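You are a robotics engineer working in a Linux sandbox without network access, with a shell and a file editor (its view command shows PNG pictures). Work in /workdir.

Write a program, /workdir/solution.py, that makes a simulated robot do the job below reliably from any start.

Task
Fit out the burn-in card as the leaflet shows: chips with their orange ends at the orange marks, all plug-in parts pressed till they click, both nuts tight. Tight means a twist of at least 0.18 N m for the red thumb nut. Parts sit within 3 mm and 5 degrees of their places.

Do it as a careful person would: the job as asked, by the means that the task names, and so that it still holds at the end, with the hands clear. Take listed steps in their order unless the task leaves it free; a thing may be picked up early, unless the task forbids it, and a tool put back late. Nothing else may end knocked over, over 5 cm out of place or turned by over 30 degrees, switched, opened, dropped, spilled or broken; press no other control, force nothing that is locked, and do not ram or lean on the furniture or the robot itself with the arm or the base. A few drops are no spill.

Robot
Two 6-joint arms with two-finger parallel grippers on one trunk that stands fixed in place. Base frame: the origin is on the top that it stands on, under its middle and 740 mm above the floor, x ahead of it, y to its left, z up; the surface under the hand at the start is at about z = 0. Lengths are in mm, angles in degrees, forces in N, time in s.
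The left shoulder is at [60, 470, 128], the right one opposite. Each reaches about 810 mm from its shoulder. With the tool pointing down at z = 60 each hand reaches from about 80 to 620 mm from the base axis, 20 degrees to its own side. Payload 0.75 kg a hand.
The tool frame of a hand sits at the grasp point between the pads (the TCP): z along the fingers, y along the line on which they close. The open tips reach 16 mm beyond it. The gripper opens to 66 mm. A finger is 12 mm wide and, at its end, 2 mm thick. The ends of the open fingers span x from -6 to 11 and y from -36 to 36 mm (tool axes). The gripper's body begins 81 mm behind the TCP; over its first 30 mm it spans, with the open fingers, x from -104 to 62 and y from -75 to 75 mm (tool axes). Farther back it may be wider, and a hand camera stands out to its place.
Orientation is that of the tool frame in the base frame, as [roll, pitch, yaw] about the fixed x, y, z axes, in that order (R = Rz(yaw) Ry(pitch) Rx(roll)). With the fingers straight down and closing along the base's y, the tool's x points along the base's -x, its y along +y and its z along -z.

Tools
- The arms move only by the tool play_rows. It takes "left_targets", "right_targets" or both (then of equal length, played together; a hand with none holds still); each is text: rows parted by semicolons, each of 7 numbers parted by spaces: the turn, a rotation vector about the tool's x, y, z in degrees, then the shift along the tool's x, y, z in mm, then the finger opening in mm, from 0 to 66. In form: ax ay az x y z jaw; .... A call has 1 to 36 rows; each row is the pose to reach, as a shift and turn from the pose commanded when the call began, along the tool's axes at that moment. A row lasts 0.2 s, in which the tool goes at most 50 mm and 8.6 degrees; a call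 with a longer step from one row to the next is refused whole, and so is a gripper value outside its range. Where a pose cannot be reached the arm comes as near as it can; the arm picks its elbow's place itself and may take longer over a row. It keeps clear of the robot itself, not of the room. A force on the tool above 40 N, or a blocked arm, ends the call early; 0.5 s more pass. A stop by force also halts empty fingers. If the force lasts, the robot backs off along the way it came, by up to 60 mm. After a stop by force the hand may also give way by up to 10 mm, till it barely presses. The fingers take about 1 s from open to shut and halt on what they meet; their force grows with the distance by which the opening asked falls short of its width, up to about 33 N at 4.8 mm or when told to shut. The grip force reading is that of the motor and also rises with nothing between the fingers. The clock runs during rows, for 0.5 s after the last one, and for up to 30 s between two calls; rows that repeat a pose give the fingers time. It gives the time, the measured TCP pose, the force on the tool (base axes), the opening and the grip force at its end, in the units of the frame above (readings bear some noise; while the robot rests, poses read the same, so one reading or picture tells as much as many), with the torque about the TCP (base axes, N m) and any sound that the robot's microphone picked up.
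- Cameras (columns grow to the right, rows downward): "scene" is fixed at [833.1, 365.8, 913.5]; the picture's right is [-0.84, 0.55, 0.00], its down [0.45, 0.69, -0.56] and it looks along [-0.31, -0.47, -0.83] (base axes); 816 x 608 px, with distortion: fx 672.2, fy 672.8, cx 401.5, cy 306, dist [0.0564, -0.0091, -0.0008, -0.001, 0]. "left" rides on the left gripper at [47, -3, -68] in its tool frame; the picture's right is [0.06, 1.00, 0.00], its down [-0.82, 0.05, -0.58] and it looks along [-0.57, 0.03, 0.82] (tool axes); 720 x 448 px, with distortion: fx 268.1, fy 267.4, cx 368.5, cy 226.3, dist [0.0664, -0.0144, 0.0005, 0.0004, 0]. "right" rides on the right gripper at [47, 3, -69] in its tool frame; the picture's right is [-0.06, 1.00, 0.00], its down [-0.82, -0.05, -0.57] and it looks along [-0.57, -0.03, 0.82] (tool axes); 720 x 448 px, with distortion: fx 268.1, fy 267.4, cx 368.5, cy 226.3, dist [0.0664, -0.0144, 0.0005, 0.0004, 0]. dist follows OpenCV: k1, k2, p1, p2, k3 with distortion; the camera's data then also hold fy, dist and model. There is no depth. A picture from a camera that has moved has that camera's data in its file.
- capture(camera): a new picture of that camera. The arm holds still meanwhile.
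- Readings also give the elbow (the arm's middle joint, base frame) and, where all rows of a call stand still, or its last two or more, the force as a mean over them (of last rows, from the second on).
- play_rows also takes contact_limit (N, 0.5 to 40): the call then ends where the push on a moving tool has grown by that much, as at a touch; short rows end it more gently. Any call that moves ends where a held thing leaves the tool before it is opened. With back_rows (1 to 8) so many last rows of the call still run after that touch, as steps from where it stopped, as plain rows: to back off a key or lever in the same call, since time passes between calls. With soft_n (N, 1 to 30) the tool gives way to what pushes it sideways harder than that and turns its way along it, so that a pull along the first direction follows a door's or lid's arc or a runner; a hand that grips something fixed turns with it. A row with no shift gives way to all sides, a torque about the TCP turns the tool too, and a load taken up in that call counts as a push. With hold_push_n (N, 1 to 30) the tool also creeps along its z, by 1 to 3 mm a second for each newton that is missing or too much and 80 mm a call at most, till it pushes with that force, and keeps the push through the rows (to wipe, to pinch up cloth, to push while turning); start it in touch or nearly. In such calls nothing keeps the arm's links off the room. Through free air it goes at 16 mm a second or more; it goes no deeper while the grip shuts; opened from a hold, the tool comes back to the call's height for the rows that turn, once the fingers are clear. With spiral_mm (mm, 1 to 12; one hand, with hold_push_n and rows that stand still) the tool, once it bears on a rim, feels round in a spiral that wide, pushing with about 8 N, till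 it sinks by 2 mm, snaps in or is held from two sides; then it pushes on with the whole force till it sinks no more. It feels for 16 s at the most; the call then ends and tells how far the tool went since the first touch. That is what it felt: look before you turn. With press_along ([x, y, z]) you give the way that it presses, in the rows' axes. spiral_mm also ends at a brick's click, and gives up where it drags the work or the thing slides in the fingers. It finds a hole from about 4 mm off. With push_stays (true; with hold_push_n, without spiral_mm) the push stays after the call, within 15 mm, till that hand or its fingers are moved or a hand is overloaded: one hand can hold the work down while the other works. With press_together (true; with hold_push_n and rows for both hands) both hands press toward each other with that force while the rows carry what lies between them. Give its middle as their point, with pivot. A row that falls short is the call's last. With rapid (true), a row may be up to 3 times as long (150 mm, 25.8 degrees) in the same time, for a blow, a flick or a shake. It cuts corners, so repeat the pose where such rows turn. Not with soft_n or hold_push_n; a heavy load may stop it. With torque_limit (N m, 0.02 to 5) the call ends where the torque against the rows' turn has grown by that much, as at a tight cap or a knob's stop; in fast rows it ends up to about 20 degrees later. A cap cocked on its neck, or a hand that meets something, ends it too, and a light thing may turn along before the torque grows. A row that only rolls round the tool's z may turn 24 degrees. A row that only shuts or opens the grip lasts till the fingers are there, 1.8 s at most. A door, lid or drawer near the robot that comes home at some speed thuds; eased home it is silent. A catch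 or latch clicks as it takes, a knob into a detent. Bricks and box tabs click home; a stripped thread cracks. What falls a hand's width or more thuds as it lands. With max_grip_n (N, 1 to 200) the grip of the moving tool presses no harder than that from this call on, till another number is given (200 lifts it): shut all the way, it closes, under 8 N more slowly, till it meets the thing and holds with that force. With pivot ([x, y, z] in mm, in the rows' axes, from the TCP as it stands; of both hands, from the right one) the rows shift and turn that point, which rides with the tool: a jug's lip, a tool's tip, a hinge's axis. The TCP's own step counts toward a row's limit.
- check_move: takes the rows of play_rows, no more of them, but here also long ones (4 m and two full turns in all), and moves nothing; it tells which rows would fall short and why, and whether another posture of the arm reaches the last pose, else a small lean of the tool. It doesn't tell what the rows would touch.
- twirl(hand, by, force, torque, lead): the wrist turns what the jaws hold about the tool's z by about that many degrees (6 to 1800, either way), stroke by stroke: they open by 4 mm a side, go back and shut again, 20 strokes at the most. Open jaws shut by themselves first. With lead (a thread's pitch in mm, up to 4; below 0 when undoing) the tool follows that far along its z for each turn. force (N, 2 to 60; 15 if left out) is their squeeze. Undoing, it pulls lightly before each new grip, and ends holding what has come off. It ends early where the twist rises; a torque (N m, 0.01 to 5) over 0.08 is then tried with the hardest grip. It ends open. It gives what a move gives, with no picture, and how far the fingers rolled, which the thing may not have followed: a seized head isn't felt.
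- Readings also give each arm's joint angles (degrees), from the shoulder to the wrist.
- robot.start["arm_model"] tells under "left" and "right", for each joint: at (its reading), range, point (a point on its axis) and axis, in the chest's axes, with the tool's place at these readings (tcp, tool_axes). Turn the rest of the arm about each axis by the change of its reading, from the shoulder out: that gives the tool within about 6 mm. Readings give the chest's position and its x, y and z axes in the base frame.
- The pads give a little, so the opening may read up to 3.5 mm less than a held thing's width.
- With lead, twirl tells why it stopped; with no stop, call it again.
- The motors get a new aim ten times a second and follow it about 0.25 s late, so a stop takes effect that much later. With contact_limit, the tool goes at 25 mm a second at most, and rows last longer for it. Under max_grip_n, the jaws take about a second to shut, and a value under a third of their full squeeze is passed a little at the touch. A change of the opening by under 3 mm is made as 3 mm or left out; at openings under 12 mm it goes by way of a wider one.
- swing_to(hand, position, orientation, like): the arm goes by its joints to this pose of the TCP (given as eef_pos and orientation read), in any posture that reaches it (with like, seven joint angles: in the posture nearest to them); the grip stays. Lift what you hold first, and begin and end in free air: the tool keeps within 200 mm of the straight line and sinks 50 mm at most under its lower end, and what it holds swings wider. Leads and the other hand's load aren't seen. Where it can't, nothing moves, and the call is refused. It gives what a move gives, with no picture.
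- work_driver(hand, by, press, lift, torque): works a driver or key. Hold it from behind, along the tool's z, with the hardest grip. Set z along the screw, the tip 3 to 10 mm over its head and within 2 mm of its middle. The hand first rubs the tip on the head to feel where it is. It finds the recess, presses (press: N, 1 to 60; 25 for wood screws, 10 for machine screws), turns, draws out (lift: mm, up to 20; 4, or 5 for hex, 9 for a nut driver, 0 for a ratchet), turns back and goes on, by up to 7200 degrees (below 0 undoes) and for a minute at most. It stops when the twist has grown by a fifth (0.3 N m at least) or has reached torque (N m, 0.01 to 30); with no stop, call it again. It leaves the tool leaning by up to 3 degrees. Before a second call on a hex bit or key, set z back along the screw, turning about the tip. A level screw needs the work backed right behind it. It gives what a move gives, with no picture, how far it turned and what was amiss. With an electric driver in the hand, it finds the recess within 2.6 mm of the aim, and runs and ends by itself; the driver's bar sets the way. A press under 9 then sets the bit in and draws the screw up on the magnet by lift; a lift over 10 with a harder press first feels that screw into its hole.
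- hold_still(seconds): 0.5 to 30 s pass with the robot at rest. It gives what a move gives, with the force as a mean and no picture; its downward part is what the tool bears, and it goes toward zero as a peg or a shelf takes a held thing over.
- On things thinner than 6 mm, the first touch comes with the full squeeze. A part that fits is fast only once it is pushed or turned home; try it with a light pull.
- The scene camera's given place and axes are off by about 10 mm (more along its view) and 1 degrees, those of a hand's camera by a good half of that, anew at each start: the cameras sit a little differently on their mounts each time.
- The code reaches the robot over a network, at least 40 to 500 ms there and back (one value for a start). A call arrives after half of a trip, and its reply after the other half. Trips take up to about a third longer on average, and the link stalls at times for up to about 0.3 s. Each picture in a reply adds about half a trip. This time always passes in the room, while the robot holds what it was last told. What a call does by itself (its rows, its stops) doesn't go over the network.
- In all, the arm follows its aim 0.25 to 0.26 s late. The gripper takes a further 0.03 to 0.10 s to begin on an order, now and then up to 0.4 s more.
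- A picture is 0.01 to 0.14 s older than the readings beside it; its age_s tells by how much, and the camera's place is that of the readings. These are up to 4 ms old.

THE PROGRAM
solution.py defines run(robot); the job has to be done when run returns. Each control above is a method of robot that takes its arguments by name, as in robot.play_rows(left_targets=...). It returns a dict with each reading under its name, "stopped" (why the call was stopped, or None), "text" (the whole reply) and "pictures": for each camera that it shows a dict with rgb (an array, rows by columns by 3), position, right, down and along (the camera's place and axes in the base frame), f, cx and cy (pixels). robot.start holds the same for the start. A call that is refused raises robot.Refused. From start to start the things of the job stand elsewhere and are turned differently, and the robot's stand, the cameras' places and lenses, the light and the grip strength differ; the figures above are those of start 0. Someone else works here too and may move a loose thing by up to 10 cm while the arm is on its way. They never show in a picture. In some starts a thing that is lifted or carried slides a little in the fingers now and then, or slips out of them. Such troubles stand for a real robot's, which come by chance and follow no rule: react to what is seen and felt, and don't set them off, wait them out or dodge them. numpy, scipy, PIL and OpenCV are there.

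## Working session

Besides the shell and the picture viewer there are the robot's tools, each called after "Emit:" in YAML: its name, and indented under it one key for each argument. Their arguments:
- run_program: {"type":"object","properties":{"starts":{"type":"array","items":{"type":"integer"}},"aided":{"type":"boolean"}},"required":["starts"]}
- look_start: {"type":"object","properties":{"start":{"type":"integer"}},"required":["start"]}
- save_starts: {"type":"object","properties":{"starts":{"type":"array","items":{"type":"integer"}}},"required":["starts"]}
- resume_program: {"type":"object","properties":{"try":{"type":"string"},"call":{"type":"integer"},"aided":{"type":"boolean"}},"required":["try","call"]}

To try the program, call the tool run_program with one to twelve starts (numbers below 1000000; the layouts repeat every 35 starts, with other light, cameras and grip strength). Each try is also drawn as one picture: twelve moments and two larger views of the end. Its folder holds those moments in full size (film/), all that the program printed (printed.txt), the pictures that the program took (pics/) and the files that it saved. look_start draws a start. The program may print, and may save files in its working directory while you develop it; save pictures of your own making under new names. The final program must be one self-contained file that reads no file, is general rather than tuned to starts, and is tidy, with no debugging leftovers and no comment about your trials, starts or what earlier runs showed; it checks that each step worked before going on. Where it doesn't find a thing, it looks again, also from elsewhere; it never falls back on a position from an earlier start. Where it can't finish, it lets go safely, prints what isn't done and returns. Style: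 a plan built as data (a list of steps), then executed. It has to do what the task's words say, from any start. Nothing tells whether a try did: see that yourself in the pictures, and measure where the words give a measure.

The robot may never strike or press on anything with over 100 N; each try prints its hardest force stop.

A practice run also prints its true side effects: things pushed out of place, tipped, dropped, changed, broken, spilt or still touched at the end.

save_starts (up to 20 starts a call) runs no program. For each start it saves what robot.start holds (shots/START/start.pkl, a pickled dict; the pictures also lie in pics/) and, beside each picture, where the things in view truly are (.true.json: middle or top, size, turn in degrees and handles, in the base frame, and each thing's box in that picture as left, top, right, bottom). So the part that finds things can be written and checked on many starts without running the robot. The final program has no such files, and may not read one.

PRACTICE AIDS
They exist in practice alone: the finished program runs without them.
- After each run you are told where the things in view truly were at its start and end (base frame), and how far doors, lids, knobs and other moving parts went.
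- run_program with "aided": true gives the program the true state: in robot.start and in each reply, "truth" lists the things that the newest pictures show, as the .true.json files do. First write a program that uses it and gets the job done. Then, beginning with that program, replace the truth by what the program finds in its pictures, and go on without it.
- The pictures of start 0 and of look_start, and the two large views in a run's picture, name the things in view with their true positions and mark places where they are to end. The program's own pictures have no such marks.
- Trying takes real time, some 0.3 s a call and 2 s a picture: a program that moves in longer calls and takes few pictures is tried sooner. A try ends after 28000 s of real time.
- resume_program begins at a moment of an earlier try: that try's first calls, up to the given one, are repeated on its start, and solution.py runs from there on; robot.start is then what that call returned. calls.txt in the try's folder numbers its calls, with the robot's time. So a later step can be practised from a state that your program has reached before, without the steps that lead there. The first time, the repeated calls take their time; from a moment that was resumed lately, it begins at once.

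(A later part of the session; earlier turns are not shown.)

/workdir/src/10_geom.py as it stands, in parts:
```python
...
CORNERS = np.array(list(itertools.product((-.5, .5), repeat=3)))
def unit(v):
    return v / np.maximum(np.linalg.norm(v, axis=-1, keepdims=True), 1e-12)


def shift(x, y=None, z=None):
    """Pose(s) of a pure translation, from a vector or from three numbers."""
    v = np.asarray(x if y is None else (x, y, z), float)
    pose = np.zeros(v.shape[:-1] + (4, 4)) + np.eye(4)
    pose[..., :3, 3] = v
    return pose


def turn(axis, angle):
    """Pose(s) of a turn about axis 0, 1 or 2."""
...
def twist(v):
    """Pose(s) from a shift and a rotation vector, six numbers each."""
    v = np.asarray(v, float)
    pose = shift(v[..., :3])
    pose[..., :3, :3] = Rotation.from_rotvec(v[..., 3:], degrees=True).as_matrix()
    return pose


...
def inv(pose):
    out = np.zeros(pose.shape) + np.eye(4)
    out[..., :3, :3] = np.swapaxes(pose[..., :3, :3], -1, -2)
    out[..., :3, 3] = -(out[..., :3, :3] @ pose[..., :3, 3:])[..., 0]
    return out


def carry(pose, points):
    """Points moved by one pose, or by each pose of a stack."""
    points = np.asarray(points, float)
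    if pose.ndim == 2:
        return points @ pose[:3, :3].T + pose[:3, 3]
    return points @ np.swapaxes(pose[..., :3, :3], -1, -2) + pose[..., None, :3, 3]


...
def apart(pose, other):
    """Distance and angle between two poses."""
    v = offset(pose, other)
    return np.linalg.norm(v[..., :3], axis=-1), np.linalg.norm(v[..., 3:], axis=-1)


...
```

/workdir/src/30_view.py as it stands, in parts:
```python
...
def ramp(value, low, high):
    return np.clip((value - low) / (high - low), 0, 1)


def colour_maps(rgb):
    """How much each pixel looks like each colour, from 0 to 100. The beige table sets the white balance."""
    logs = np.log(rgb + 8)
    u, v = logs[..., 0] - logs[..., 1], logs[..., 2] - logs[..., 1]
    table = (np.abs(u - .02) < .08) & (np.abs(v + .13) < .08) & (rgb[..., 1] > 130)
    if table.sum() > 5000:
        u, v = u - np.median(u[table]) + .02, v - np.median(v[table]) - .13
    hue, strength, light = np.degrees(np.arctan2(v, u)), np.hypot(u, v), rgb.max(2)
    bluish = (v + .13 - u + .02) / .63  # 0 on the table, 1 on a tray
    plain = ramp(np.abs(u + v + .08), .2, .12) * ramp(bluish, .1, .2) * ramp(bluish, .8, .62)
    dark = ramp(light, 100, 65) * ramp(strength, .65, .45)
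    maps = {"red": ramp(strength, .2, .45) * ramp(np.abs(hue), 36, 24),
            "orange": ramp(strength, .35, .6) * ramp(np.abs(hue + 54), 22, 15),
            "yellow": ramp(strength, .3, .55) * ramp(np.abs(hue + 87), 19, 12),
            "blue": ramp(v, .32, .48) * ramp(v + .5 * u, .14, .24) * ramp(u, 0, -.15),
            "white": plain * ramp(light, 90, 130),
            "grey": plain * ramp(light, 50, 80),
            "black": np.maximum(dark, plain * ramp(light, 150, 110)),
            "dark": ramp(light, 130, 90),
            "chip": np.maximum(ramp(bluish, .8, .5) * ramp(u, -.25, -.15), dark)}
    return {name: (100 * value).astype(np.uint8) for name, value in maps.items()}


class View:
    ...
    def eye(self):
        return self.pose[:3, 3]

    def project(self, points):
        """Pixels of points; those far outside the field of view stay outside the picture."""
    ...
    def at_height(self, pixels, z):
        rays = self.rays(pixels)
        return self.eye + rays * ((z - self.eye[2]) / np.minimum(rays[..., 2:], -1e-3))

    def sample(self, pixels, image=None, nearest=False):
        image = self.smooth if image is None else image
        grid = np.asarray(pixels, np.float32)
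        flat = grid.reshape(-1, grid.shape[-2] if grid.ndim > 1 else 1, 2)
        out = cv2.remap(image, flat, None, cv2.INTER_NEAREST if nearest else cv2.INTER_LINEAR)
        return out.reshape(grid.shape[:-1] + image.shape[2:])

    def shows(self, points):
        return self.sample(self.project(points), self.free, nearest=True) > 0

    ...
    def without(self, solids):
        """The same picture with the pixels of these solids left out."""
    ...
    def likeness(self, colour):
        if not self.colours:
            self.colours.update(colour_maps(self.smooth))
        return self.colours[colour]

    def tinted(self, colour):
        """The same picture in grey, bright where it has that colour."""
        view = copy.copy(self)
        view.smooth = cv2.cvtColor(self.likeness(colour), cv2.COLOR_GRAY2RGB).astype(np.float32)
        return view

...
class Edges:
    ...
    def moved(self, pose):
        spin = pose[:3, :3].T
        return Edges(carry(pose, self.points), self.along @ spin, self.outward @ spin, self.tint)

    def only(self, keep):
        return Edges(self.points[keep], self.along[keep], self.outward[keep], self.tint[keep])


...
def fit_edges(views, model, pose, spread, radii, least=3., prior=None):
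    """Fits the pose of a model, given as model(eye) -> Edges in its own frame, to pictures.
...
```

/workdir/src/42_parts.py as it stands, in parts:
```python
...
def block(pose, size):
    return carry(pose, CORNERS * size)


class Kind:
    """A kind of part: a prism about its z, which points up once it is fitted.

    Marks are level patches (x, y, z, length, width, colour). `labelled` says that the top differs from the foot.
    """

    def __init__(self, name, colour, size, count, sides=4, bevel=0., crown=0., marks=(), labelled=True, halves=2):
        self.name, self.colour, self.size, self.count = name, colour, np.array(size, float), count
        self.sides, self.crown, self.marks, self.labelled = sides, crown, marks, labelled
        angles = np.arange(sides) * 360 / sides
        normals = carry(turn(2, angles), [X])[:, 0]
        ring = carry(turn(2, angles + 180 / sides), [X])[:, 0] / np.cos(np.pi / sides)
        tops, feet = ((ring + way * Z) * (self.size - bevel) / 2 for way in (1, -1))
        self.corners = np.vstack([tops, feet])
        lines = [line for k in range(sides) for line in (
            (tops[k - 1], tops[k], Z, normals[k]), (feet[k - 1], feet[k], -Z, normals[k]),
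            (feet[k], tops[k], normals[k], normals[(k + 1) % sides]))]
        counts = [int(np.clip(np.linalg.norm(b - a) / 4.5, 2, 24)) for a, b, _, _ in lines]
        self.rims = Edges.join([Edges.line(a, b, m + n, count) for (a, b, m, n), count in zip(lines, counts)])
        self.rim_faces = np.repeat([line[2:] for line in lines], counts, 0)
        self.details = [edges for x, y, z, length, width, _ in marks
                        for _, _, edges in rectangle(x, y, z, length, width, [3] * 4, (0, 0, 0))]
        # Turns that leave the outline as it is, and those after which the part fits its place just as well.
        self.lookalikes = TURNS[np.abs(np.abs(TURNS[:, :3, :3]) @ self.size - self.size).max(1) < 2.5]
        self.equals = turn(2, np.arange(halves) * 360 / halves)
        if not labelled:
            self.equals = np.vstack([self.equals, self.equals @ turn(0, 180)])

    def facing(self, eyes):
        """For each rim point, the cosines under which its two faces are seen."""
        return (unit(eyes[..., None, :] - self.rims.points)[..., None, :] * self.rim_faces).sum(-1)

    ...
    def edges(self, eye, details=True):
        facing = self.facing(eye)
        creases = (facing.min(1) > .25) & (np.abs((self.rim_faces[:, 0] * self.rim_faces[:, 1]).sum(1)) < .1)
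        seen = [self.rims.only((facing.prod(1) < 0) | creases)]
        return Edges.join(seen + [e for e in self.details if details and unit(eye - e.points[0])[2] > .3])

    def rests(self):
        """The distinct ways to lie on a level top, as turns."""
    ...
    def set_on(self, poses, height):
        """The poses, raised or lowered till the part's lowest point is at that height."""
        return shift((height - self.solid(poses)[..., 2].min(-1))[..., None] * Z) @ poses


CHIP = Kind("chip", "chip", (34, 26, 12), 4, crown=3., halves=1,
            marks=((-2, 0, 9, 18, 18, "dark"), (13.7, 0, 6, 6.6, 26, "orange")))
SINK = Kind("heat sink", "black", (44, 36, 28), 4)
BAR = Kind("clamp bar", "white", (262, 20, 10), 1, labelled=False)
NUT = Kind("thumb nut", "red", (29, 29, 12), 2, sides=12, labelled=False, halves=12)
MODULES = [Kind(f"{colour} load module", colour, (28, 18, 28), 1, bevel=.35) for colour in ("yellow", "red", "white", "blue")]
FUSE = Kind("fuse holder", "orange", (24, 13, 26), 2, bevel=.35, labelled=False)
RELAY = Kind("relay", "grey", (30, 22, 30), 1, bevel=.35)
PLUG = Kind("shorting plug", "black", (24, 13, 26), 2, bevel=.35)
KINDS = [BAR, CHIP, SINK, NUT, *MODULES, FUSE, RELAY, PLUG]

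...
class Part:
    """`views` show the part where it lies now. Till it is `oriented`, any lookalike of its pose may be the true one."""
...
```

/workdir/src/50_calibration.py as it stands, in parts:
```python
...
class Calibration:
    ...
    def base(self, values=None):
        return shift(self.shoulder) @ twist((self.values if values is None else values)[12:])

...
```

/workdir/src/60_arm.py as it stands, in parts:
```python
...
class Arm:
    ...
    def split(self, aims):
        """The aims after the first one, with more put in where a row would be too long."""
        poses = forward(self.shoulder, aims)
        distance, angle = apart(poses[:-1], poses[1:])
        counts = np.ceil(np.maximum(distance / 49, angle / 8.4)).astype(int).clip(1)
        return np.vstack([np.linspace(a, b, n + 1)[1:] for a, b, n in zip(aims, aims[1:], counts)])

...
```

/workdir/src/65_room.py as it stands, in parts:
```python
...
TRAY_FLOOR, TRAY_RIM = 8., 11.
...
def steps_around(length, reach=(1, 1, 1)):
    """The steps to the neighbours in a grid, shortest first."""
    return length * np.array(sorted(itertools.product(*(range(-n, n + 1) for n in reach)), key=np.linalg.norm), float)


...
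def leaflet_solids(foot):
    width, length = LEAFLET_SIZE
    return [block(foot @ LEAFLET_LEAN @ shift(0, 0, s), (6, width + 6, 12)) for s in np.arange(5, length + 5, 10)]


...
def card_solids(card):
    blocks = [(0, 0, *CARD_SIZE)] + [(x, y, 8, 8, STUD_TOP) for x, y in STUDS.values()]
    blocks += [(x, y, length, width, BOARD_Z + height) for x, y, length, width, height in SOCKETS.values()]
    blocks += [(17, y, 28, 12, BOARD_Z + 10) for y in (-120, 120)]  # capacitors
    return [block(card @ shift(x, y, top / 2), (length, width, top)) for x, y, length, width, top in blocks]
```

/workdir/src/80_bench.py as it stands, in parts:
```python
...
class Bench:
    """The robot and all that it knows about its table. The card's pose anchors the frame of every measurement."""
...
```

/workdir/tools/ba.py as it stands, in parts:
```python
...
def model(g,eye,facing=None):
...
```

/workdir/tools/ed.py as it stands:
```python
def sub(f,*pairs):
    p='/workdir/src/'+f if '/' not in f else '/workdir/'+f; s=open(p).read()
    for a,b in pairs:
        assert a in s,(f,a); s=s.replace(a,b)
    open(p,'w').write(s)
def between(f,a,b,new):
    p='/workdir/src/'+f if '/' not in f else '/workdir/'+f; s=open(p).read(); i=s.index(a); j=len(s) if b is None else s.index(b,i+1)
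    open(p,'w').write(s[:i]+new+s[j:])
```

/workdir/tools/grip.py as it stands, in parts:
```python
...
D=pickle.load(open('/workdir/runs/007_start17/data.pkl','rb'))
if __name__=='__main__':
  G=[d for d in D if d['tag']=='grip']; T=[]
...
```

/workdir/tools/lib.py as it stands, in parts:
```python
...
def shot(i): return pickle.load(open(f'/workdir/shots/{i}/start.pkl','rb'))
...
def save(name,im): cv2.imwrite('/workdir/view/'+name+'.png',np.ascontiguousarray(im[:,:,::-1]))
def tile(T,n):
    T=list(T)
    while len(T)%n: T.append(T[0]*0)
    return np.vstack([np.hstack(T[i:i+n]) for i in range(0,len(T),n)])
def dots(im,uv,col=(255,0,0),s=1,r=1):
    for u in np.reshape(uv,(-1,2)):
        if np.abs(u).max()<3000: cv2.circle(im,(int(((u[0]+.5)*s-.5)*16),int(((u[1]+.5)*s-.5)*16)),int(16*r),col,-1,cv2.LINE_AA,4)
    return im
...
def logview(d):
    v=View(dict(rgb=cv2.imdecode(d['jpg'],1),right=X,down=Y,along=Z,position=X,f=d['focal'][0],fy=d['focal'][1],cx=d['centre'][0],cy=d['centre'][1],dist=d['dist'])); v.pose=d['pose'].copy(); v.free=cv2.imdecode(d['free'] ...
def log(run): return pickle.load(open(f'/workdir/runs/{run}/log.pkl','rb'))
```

View /workdir/view/a.png

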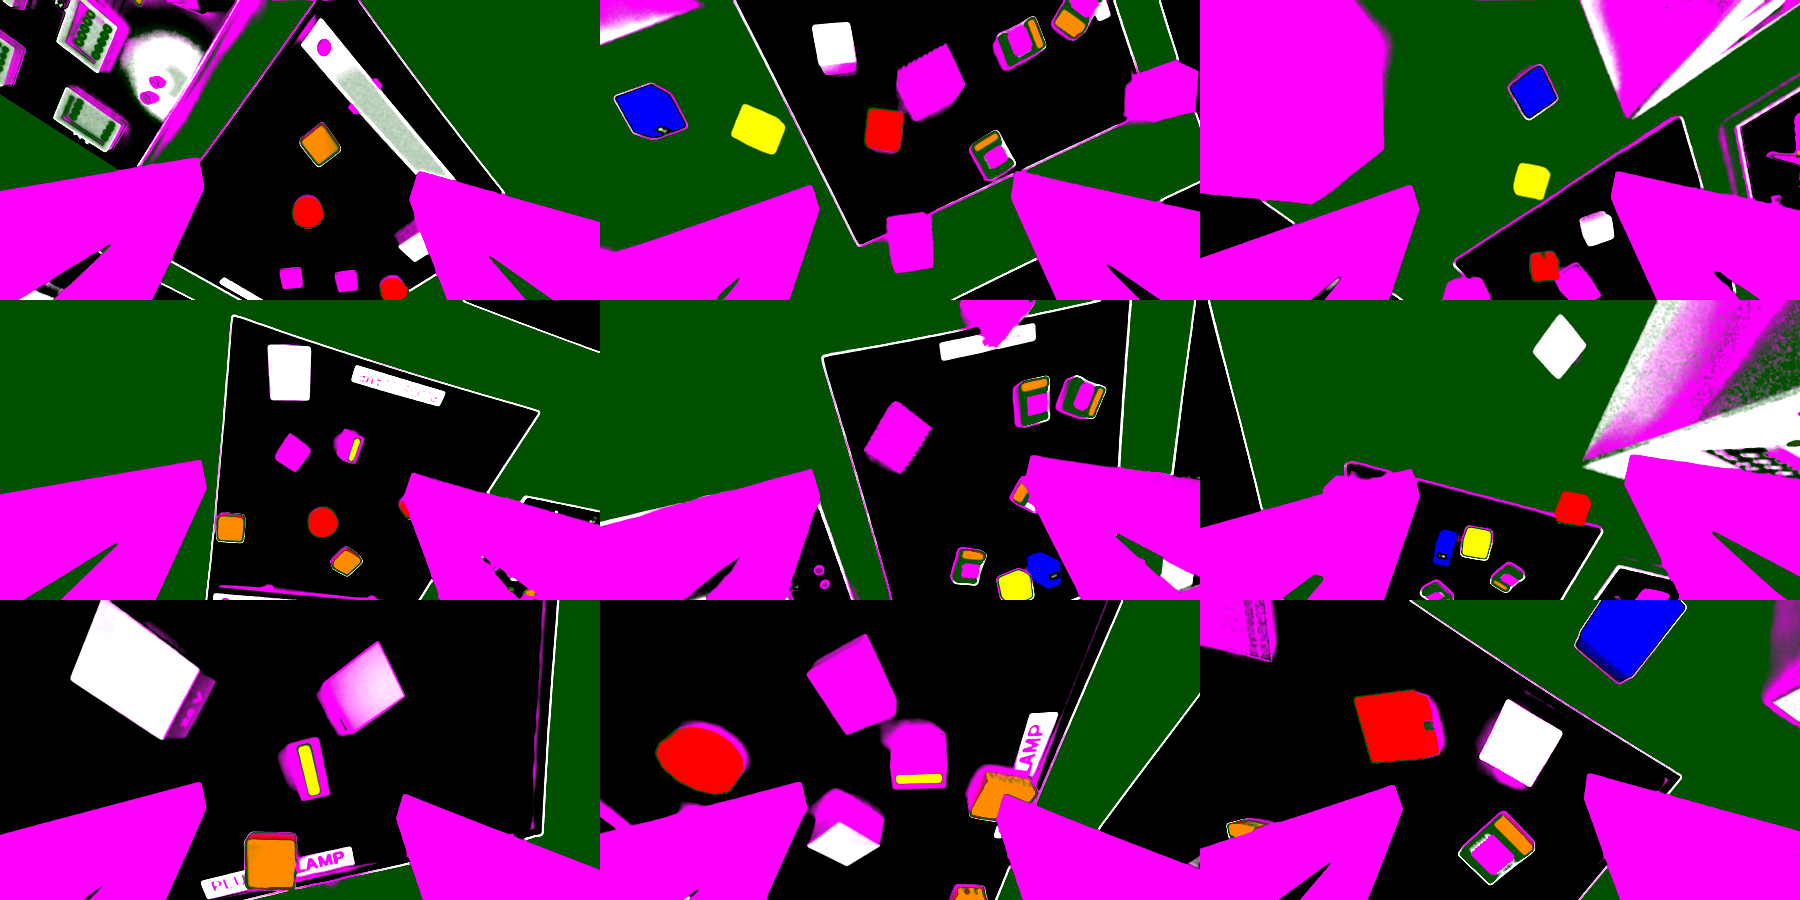

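```bash
cd /workdir; python - <<'E'
import sys; sys.path.insert(0,'tools')
from ed import *
sub('30_view.py',('''            "white": plain * ramp(light, 90, 130),
            "grey": plain * ramp(light, 50, 80),
            "black": np.maximum(dark, plain * ramp(light, 150, 110)),
''','''            "drab": np.maximum(dark, plain),
'''),('dark = ramp(light, 100, 65)','dark = ramp(light, 90, 55)'))
sub('42_parts.py',('''`labelled` says that the top differs from the foot.
''','''`labelled` says that the top differs from the foot.
    Drab kinds are told apart by `shade`, the log of their brightness against the ground.
'''),('bevel=0., crown=0., marks=(), labelled=True, halves=2):','bevel=0., marks=(), labelled=True, halves=2, shade=None):'),
('self.sides, self.crown, self.marks, self.labelled = sides, crown, marks, labelled','self.sides, self.marks, self.labelled, self.shade = sides, marks, labelled, shade'),
('crown=3., ',''),('"black", (44, 36, 28), 4)','"drab", (44, 36, 28), 4, shade=-1.3)'),('"white", (262, 20, 10), 1,','"drab", (262, 20, 10), 1, shade=.15,'),
('''MODULES = [Kind(f"{colour} load module", colour, (28, 18, 28), 1, bevel=.35) for colour in ("yellow", "red", "white", "blue")]
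''','''YELLOW_LOAD = Kind("yellow load module", "yellow", (28, 18, 28), 1, bevel=.35)
RED_LOAD = Kind("red load module", "red", (28, 18, 28), 1, bevel=.35)
WHITE_LOAD = Kind("white load module", "drab", (28, 18, 28), 1, bevel=.35, shade=.22)
BLUE_LOAD = Kind("blue load module", "blue", (28, 18, 28), 1, bevel=.35)
'''),('*MODULES','YELLOW_LOAD, RED_LOAD, WHITE_LOAD, BLUE_LOAD'),('"grey", (30, 22, 30), 1, bevel=.35','"drab", (30, 22, 30), 1, bevel=.35, shade=-.12'),('"black", (24, 13, 26), 2, bevel=.35','"drab", (24, 13, 26), 2, bevel=.35, shade=-1.'))
E
cat > src/68_finding.py <<'E'


# ---------------------------------------------------------------- finding and measuring parts


def match(view, kind, poses):
    """For each pose: how well the colours in and around the part's outline agree, and what share of it shows."""
    eyes = carry(inv(poses), [view.eye])[:, 0]
    rims = kind.rims.only(slice(None, None, 2))
    rim = kind.facing(eyes)[:, ::2].prod(-1) < 0
    across = unit(np.cross(rims.along, rims.points - eyes[:, None]))
    across *= np.sign((across * rims.outward).sum(-1, keepdims=True))
    width = 2.2 * np.maximum(1, np.linalg.norm(eyes, axis=1) / view.focal[0])[:, None, None]
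    inner, outer = (view.project(carry(poses, rims.points + way * width * across)) for way in (-1, 1))
    shown = rim * view.sample(inner, view.free, nearest=True) * view.sample(outer, view.free, nearest=True)
    inside, outside = (view.sample(pixels, view.likeness(kind.colour)) / 100 for pixels in (inner, outer))
    step = ramp(np.linalg.norm(view.sample(inner) - view.sample(outer), axis=-1), 10, 45)
    score = ((.5 * inside + .5 * (inside - outside).clip(0) * step + .2 * step) * shown).sum(1) / (1.2 * shown.sum(1) + 1e-6)
    for x, y, z, length, width, colour in kind.marks:
        pixels = view.project(carry(poses, block(shift(x, y, z), (.5 * length, .6 * width, 0))[::2]))
        marked = view.sample(pixels, view.likeness(colour)).mean(1) / 100
        score += .3 * (marked - .7) * (unit(eyes)[:, 2] > .3) - .1 * (unit(eyes)[:, 2] <= .3)
    return score, shown.sum(1) / rim.sum(1)


def shade_in(view, kind, pose):
    """The log of the brightness of the part's upper face against that of the ground around it."""
    solid = kind.solid(pose)
    top = solid[np.argsort(-solid[:, 2])[:kind.sides]]
    ring = pose[:3, 3] + carry(turn(2, np.arange(0, 360, 20)), [(min(kind.size[0], 40), 0, 0)])[:, 0]
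    inside, around = (view.sample(view.project(points)).max(1) for points in ((top + top.mean(0)) / 2, ring))
    return np.log((np.median(inside) + 8) / (np.percentile(around, 65) + 8))


def agreement(views, kind, pose):
    """The match over all pictures that show the place, from 0 to about 1."""
    scores, weights, shades = [], [], []
    for view in views:
        (score,), (shown,) = match(view, kind, pose[None])
        if shown > (.2 if kind is BAR else .55):
            scores.append(score)
            weights.append(shown * view.focal[0] / np.linalg.norm(view.eye - pose[:3, 3]))
            shades.append(0 if kind.shade is None else shade_in(view, kind, pose) - kind.shade)
    if not scores:
        return 0.
    return np.average(scores, weights=weights) - .6 * ramp(abs(np.median(shades)), .15 if kind.shade is None or kind.shade > -.5 else .5, 1.2)


def showing(views, point, most):
    """The pictures that show a point best."""
    views = [view for view in views if view.shows(point + 8 * CORNERS).mean() > .5]
    return sorted(views, key=lambda view: np.linalg.norm(view.eye - point) / view.focal[0])[:most]


def fit_part(views, kind, pose, spread, coarse=(6, 4, 2)):
    """Fits by colour first, which shadows do not disturb, and then by the edges themselves."""
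    rough = fit_edges([view.tinted(kind.colour) for view in views], kind.silhouette, pose, spread, coarse, least=8.)
    return fit_edges(views, kind.edges, rough.pose, spread, (2.5, 2, 2), least=4., prior=pose)


def seeds(view, colour, radius):
    """Points on the table at the middles of blobs of a colour, given how wide such a part is at least."""
    pixels = np.stack(np.meshgrid(*(np.arange(n) for n in view.free.shape[::-1])), -1)
    mask = view.likeness(colour) > 50
    mask = cv2.morphologyEx(mask.astype(np.uint8), cv2.MORPH_OPEN, np.ones((3, 3)))
    depth = cv2.distanceTransform(cv2.morphologyEx(mask, cv2.MORPH_CLOSE, np.ones((7, 7))) & view.free, cv2.DIST_L2, 5)
    depth = cv2.GaussianBlur(depth, (0, 0), 2)
    peaks = pixels[(depth >= cv2.dilate(depth, np.ones((13, 13)))) & (depth > 1.2)]
    if not len(peaks):
        return np.zeros((0, 3))
    points = view.at_height(peaks, 20)
    wide = depth[peaks[:, 1], peaks[:, 0]] * np.linalg.norm(points - view.eye, axis=1) / view.focal[0]
    return points[np.argsort(-wide)][(np.sort(wide)[::-1] > radius) & (np.sort(wide)[::-1] < 36)]


def guesses(view, kind, point, ground):
    """Poses in which a part may lie near a point. `ground` gives the tilts and heights that the place allows."""
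    step = 30 if kind.sides > 4 else 5 if kind is BAR else 15
    ways = (turn(2, np.arange(0, 360 if kind.marks else 180, step))[:, None] @ kind.rests()).reshape(-1, 4, 4)
    poses = np.vstack([kind.set_on(tilt @ ways, height) for tilt, height in ground(point, kind)])
    ray = point - view.eye
    poses[:, :2, 3] = view.eye[:2] + ray[:2] * (poses[:, 2:3, 3] - view.eye[2]) / ray[2]
    return poses


def identify(views, kind, point, ground):
    """The best pose for a part of this kind near a point, with its agreement."""
    views = showing(views, point, 4)
    if not views:
        return 0., None
    poses = guesses(views[0], kind, point, ground)
    for steps, kept in ((steps_around(6, (1, 1, 0)), 40), (steps_around(3, (1, 1, 0)), 40)):
        poses = (shift(steps)[:, None] @ poses).reshape(-1, 4, 4)
        scores = 0
        for view in views[:1 if len(poses) > 1000 else 3]:
            score, shown = match(view, kind, poses)
            scores = scores + np.where(shown > .5, score, .3)
        poses = poses[np.argsort(-scores)[:kept]]
    if agreement(views, kind, poses[0]) < .35:
        return 0., None
    starts = []
    for pose in poses:
        if len(starts) < 4 and all(apart(pose @ kind.lookalikes, other)[1].min() > 14 for other in starts):
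            starts.append(pose)
    fits = [fit_part(views, kind, pose, [6, 6, 2, 3, 3, 12]) for pose in starts]
    return max(((agreement(views, kind, fit.pose) * (.6 + .4 * min(1, fit.share / .7)), fit.pose) for fit in fits),
               key=lambda item: item[0])


def find_parts(views, wanted, ground, allowed):
    """Finds parts by kind, `wanted[kind]` of each at most, at points that `allowed` lets pass."""
    candidates = []
    for colour in dict.fromkeys(kind.colour for kind in wanted):
        kinds = [kind for kind in wanted if kind.colour == colour]
        tried = [(shift(0, 0, -99), 0)]
        for view in views:
            for point in seeds(view, "orange", 1.5) if colour == "chip" else seeds(view, colour, 4.5):
                ray = unit(point - view.eye)
                if not allowed(point) or any(np.linalg.norm(np.cross(pose[:3, 3] - point, ray)) < reach for pose, reach in tried):
                    continue
                tried.append((shift(point), 7))
                for kind in kinds:
                    starts = [point] if colour != "chip" else point + steps_around(13, (1, 1, 0))[1:5]
                    score, pose = max((identify(views, kind, start, ground) for start in starts), key=lambda item: item[0])
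                    if score > .5:
                        candidates.append((score, kind, pose))
                        tried.append((pose, (20 if score > .7 else 8)))
    found = []
    for score, kind, pose in sorted(candidates, key=lambda item: -item[0]):
        crowded = any(apart(pose, other.pose)[0] < .4 * (kind.size[:2].min() + other.kind.size[:2].min()) for other in found)
        if not crowded and sum(other.kind is kind for other in found) < wanted[kind]:
            found.append(Part(kind, pose, showing(views, pose[:3, 3], 4), oriented=bool(kind.marks) or not kind.labelled))
            found[-1].score = score
    find_parts.all = candidates
    return found
E
cat >> src/80_bench.py <<'E'

    def ground(self, point, kind):
        """How a part may rest near a point: as pairs of a tilt and the height of its lowest corner."""
        ways = [(np.eye(4), 0.)]
        for pose, size in self.trays:
            local = carry(inv(pose), point)[:2]
            beyond = np.abs(local) - np.array(size) / 2
            ways[0] = (np.eye(4), TRAY_FLOOR) if beyond.max() < 0 else ways[0]
            axis = int(beyond.argmax())
            if abs(beyond.max() + 2) < .6 * kind.size[0] + 4:
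                hinge = np.cross(Z, pose[:3, axis] * np.sign(local[axis]))
                ways += [(twist([0, 0, 0, *hinge * angle]), height) for angle, height in ((-6, TRAY_FLOOR), (17, 0), (25, 0))]
        return ways

    def on_table(self, point):
        """Whether a loose part is to be expected at a point: not on the leaflet, an arm's base or the card."""
        card, leaflet = np.abs(carry(inv(self.card), point)), carry(inv(self.leaflet), point)
        return (100 < point[0] < 800 and abs(point[1]) < 750 and (card[0] > 95 or card[1] > 135)
                and not (leaflet[0] < 0 and abs(leaflet[1]) < 210)
                and all(np.linalg.norm((point - arm.model.base()[:3, 3])[:2]) > 95 for arm in self.arms.values()))

    def unobstructed(self, view, but=None):
        """A picture without the pixels of the card, the leaflet, the bases and the known parts."""
        fixed = [card_solids(self.card)[0], np.vstack(leaflet_solids(self.leaflet))]
        return view.without(fixed + [part.solid() for part in self.parts if part is not but])
E
cat > tools/det.py <<'E'
from lib import *
def bench(run):
    L=log(run); n=int(run.split('start')[1])%35
    class R: start=shot(n)
    b=Bench(R); s=L[0]; b.card,b.leaflet,b.trays=s['card'],s['leaflet'],s['trays']; return b,L,n
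def draw(v,parts,s=1):
    im=cv2.resize(v.rgb,None,fx=s,fy=s) if s!=1 else v.rgb.copy()
    for p in parts:
        if not v.shows(p.pose[None,:3,3])[0]: continue
        e=p.kind.edges(carry(inv(p.pose),v.eye)).moved(p.pose); dots(im,v.project(e.points),(0,255,0),s,.8)
    return im
if __name__=='__main__':
  T=[]
  for run in sys.argv[1:]:
    b,L,n=bench(run); V=[b.unobstructed(logview(d)) for d in L if d['tag']=='survey']; t=time.time()
    P=find_parts(V,{k:k.count for k in KINDS if k is not BAR},b.ground,b.on_table); print(run,len(P),'%.1fs'%(time.time()-t))
    tr=L[0]['truth']; c=tr[0]['centre']; W=shift(c[0],c[1],0)@inv(b.card)
    for p in sorted(P,key=lambda p:p.kind.name):
        q=W@p.pose; t=min(tr,key=lambda t:np.linalg.norm(q[:3,3]-t['centre'])); d=q[:3,3]-t['centre']
        print('  %-8s %.2f'%(p.kind.name[:8],p.score),q[:3,3].round(),'tilt %.0f'%np.degrees(np.arccos(np.abs(q[2,:3]).max())),'up',np.abs(q[2,:3]).argmax(),*((t['name'][:6],d.round(1),t['tilt']) if np.linalg.norm(d)<25 else ()))
    print('  rejected',[(k.name[:5],round(s,2)) for s,k,pose in find_parts.all if all(apart(pose,p.pose)[0]>8 or p.kind is not k for p in P)])
    T+=[draw(v,P)[:300,60:660] for v in V[1::3]]
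  save('a',tile(T,3))
E
cd tools; python det.py 009_start19 009_start4 2>&1 | sed 's/np.float64//g'
```

```text
009_start19 19 17.7s
  blue loa 0.93 [ 196. -296.    7.] tilt 1 up 1 blue l [-1.7 -1.6 -2.2] 90
  chip     1.15 [ 560. -258.   12.] tilt 7 up 2 chip c [-0.5 -3.5 -3.7] 0
  chip     1.15 [ 498. -361.   12.] tilt 2 up 2 chip c [-0.3 -2.2 -3.9] 0
  chip     1.09 [ 556. -356.   11.] tilt 2 up 2 chip c [-0.7 -2.3 -4.6] 0
  chip     1.05 [ 439. -439.   13.] tilt 2 up 2 chip c [-0.1 -2.2 -3.4] 0
  fuse hol 0.97 [603. 467.   9.] tilt 1 up 1 orange [-0.2 -2.4  2. ] 90
  fuse hol 0.78 [382. 219.  13.] tilt 1 up 1 orange [ 1.   0.  -1.7] 90
  heat sin 0.95 [ 337. -477.   19.] tilt 14 up 2 heat s [-0.6 -2.5 -2.1] 17
  heat sin 0.87 [ 409. -362.   20.] tilt 1 up 2 heat s [-0.9 -2.5 -2.3] 0
  heat sin 0.84 [ 599. -454.   17.] tilt 13 up 2 heat s [-0.6 -1.8 -3.6] 22
  heat sin 0.76 [ 472. -202.   21.] tilt 3 up 2 heat s [-0.3 -1.4 -2.5] 5
  red load 0.95 [ 358. -380.   16.] tilt 2 up 1 red lo [-0.7 -2.4 -1.1] 90
  relay    0.78 [384. 363.  17.] tilt 2 up 1
  shorting 0.93 [520. 305.  15.] tilt 1 up 1
  shorting 0.92 [478. 357.  14.] tilt 1 up 1
  thumb nu 0.96 [446. 406.  16.] tilt 1 up 2
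  thumb nu 0.95 [437. 256.  16.] tilt 1 up 2
  white lo 0.93 [ 350. -307.   15.] tilt 1 up 1 white  [-0.9 -2.3 -1.6] 90
  yellow l 1.00 [ 263. -337.    7.] tilt 1 up 1 yellow [-1.  -2.4 -1.7] 90
  rejected [('white', (0.57)), ('relay', (0.54)), ('white', (0.62)), ('white', (0.74)), ('relay', (0.6)), ('white', (0.58)), ('white', (0.56)), ('white', (0.53)), ('white', (0.52)), ('white', (0.59)), ('relay', (0.52)), ('white', (0.51)), ('short', (0.52)), ('short', (0.53)), ('relay', (0.53)), ('short', (0.51)), ('white', (0.56)), ('relay', (0.52)), ('white', (0.5)), ('short', (0.69)), ('white', (0.72)), ('relay', (0.51)), ('red l', (0.55)), ('red l', (0.59)), ('thumb', (0.67)), ('yello', (0.73))]
009_start4 18 17.3s
  blue loa 0.97 [ 410. -405.   21.] tilt 1 up 2 blue l [-0.1  0.  -1.2] 0
  chip     1.17 [ 573. -457.   13.] tilt 1 up 2 chip c [-0.4 -0.3 -3.1] 0
  chip     1.15 [ 440. -323.   13.] tilt 2 up 2 chip c [ 0.1 -0.2 -3.5] 0
  chip     1.12 [ 580. -407.   13.] tilt 0 up 2 chip c [-0.2 -0.2 -3.2] 0
  chip     1.10 [ 495. -402.   13.] tilt 2 up 2 chip c [-0.   0.  -3.3] 0
  fuse hol 0.94 [473. 362.  16.] tilt 8 up 2 orange [ 0.4 -0.7  1.1] 90
  fuse hol 0.71 [450. 227.  12.] tilt 0 up 1 orange [ 0.6 -0.7 -3. ] 90
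  heat sin 0.92 [ 375. -496.   22.] tilt 6 up 2 heat s [-0.9 -1.1 -2.3] 5
  heat sin 0.82 [ 658. -380.   20.] tilt 18 up 2 heat s [-0.5  0.  -1.9] 17
  heat sin 0.62 [ 576. -279.   24.] tilt 12 up 1 heat s [-2.3 -0.7  2.1] 0
  red load 0.94 [ 329. -284.    8.] tilt 0 up 1 red lo [-0.2  0.2 -0.8] 90
  relay    0.75 [623. 335.  16.] tilt 1 up 1
  shorting 0.99 [561. 318.  12.] tilt 0 up 1
  shorting 0.85 [580. 270.  19.] tilt 0 up 2
  thumb nu 1.00 [498. 272.  16.] tilt 0 up 2
  thumb nu 1.00 [536. 179.  16.] tilt 1 up 2
  white lo 0.77 [ 203. -354.    9.] tilt 1 up 1 white  [0.4 0.4 0.1] 90
  yellow l 0.99 [ 397. -372.   16.] tilt 2 up 1 yellow [-0.2 -0.1 -0.6] 90
  rejected [('chip', (0.64)), ('white', (0.67)), ('white', (0.54)), ('white', (0.51)), ('white', (0.54)), ('white', (0.56)), ('white', (0.55)), ('white', (0.52)), ('relay', (0.51)), ('white', (0.53)), ('relay', (0.51)), ('white', (0.54)), ('white', (0.52)), ('white', (0.7)), ('relay', (0.55)), ('short', (0.55)), ('short', (0.74)), ('short', (0.74)), ('short', (0.5)), ('relay', (0.5)), ('short', (0.78)), ('short', (0.6)), ('short', (0.6)), ('red l', (0.54)), ('red l', (0.58)), ('thumb', (0.68))]
```

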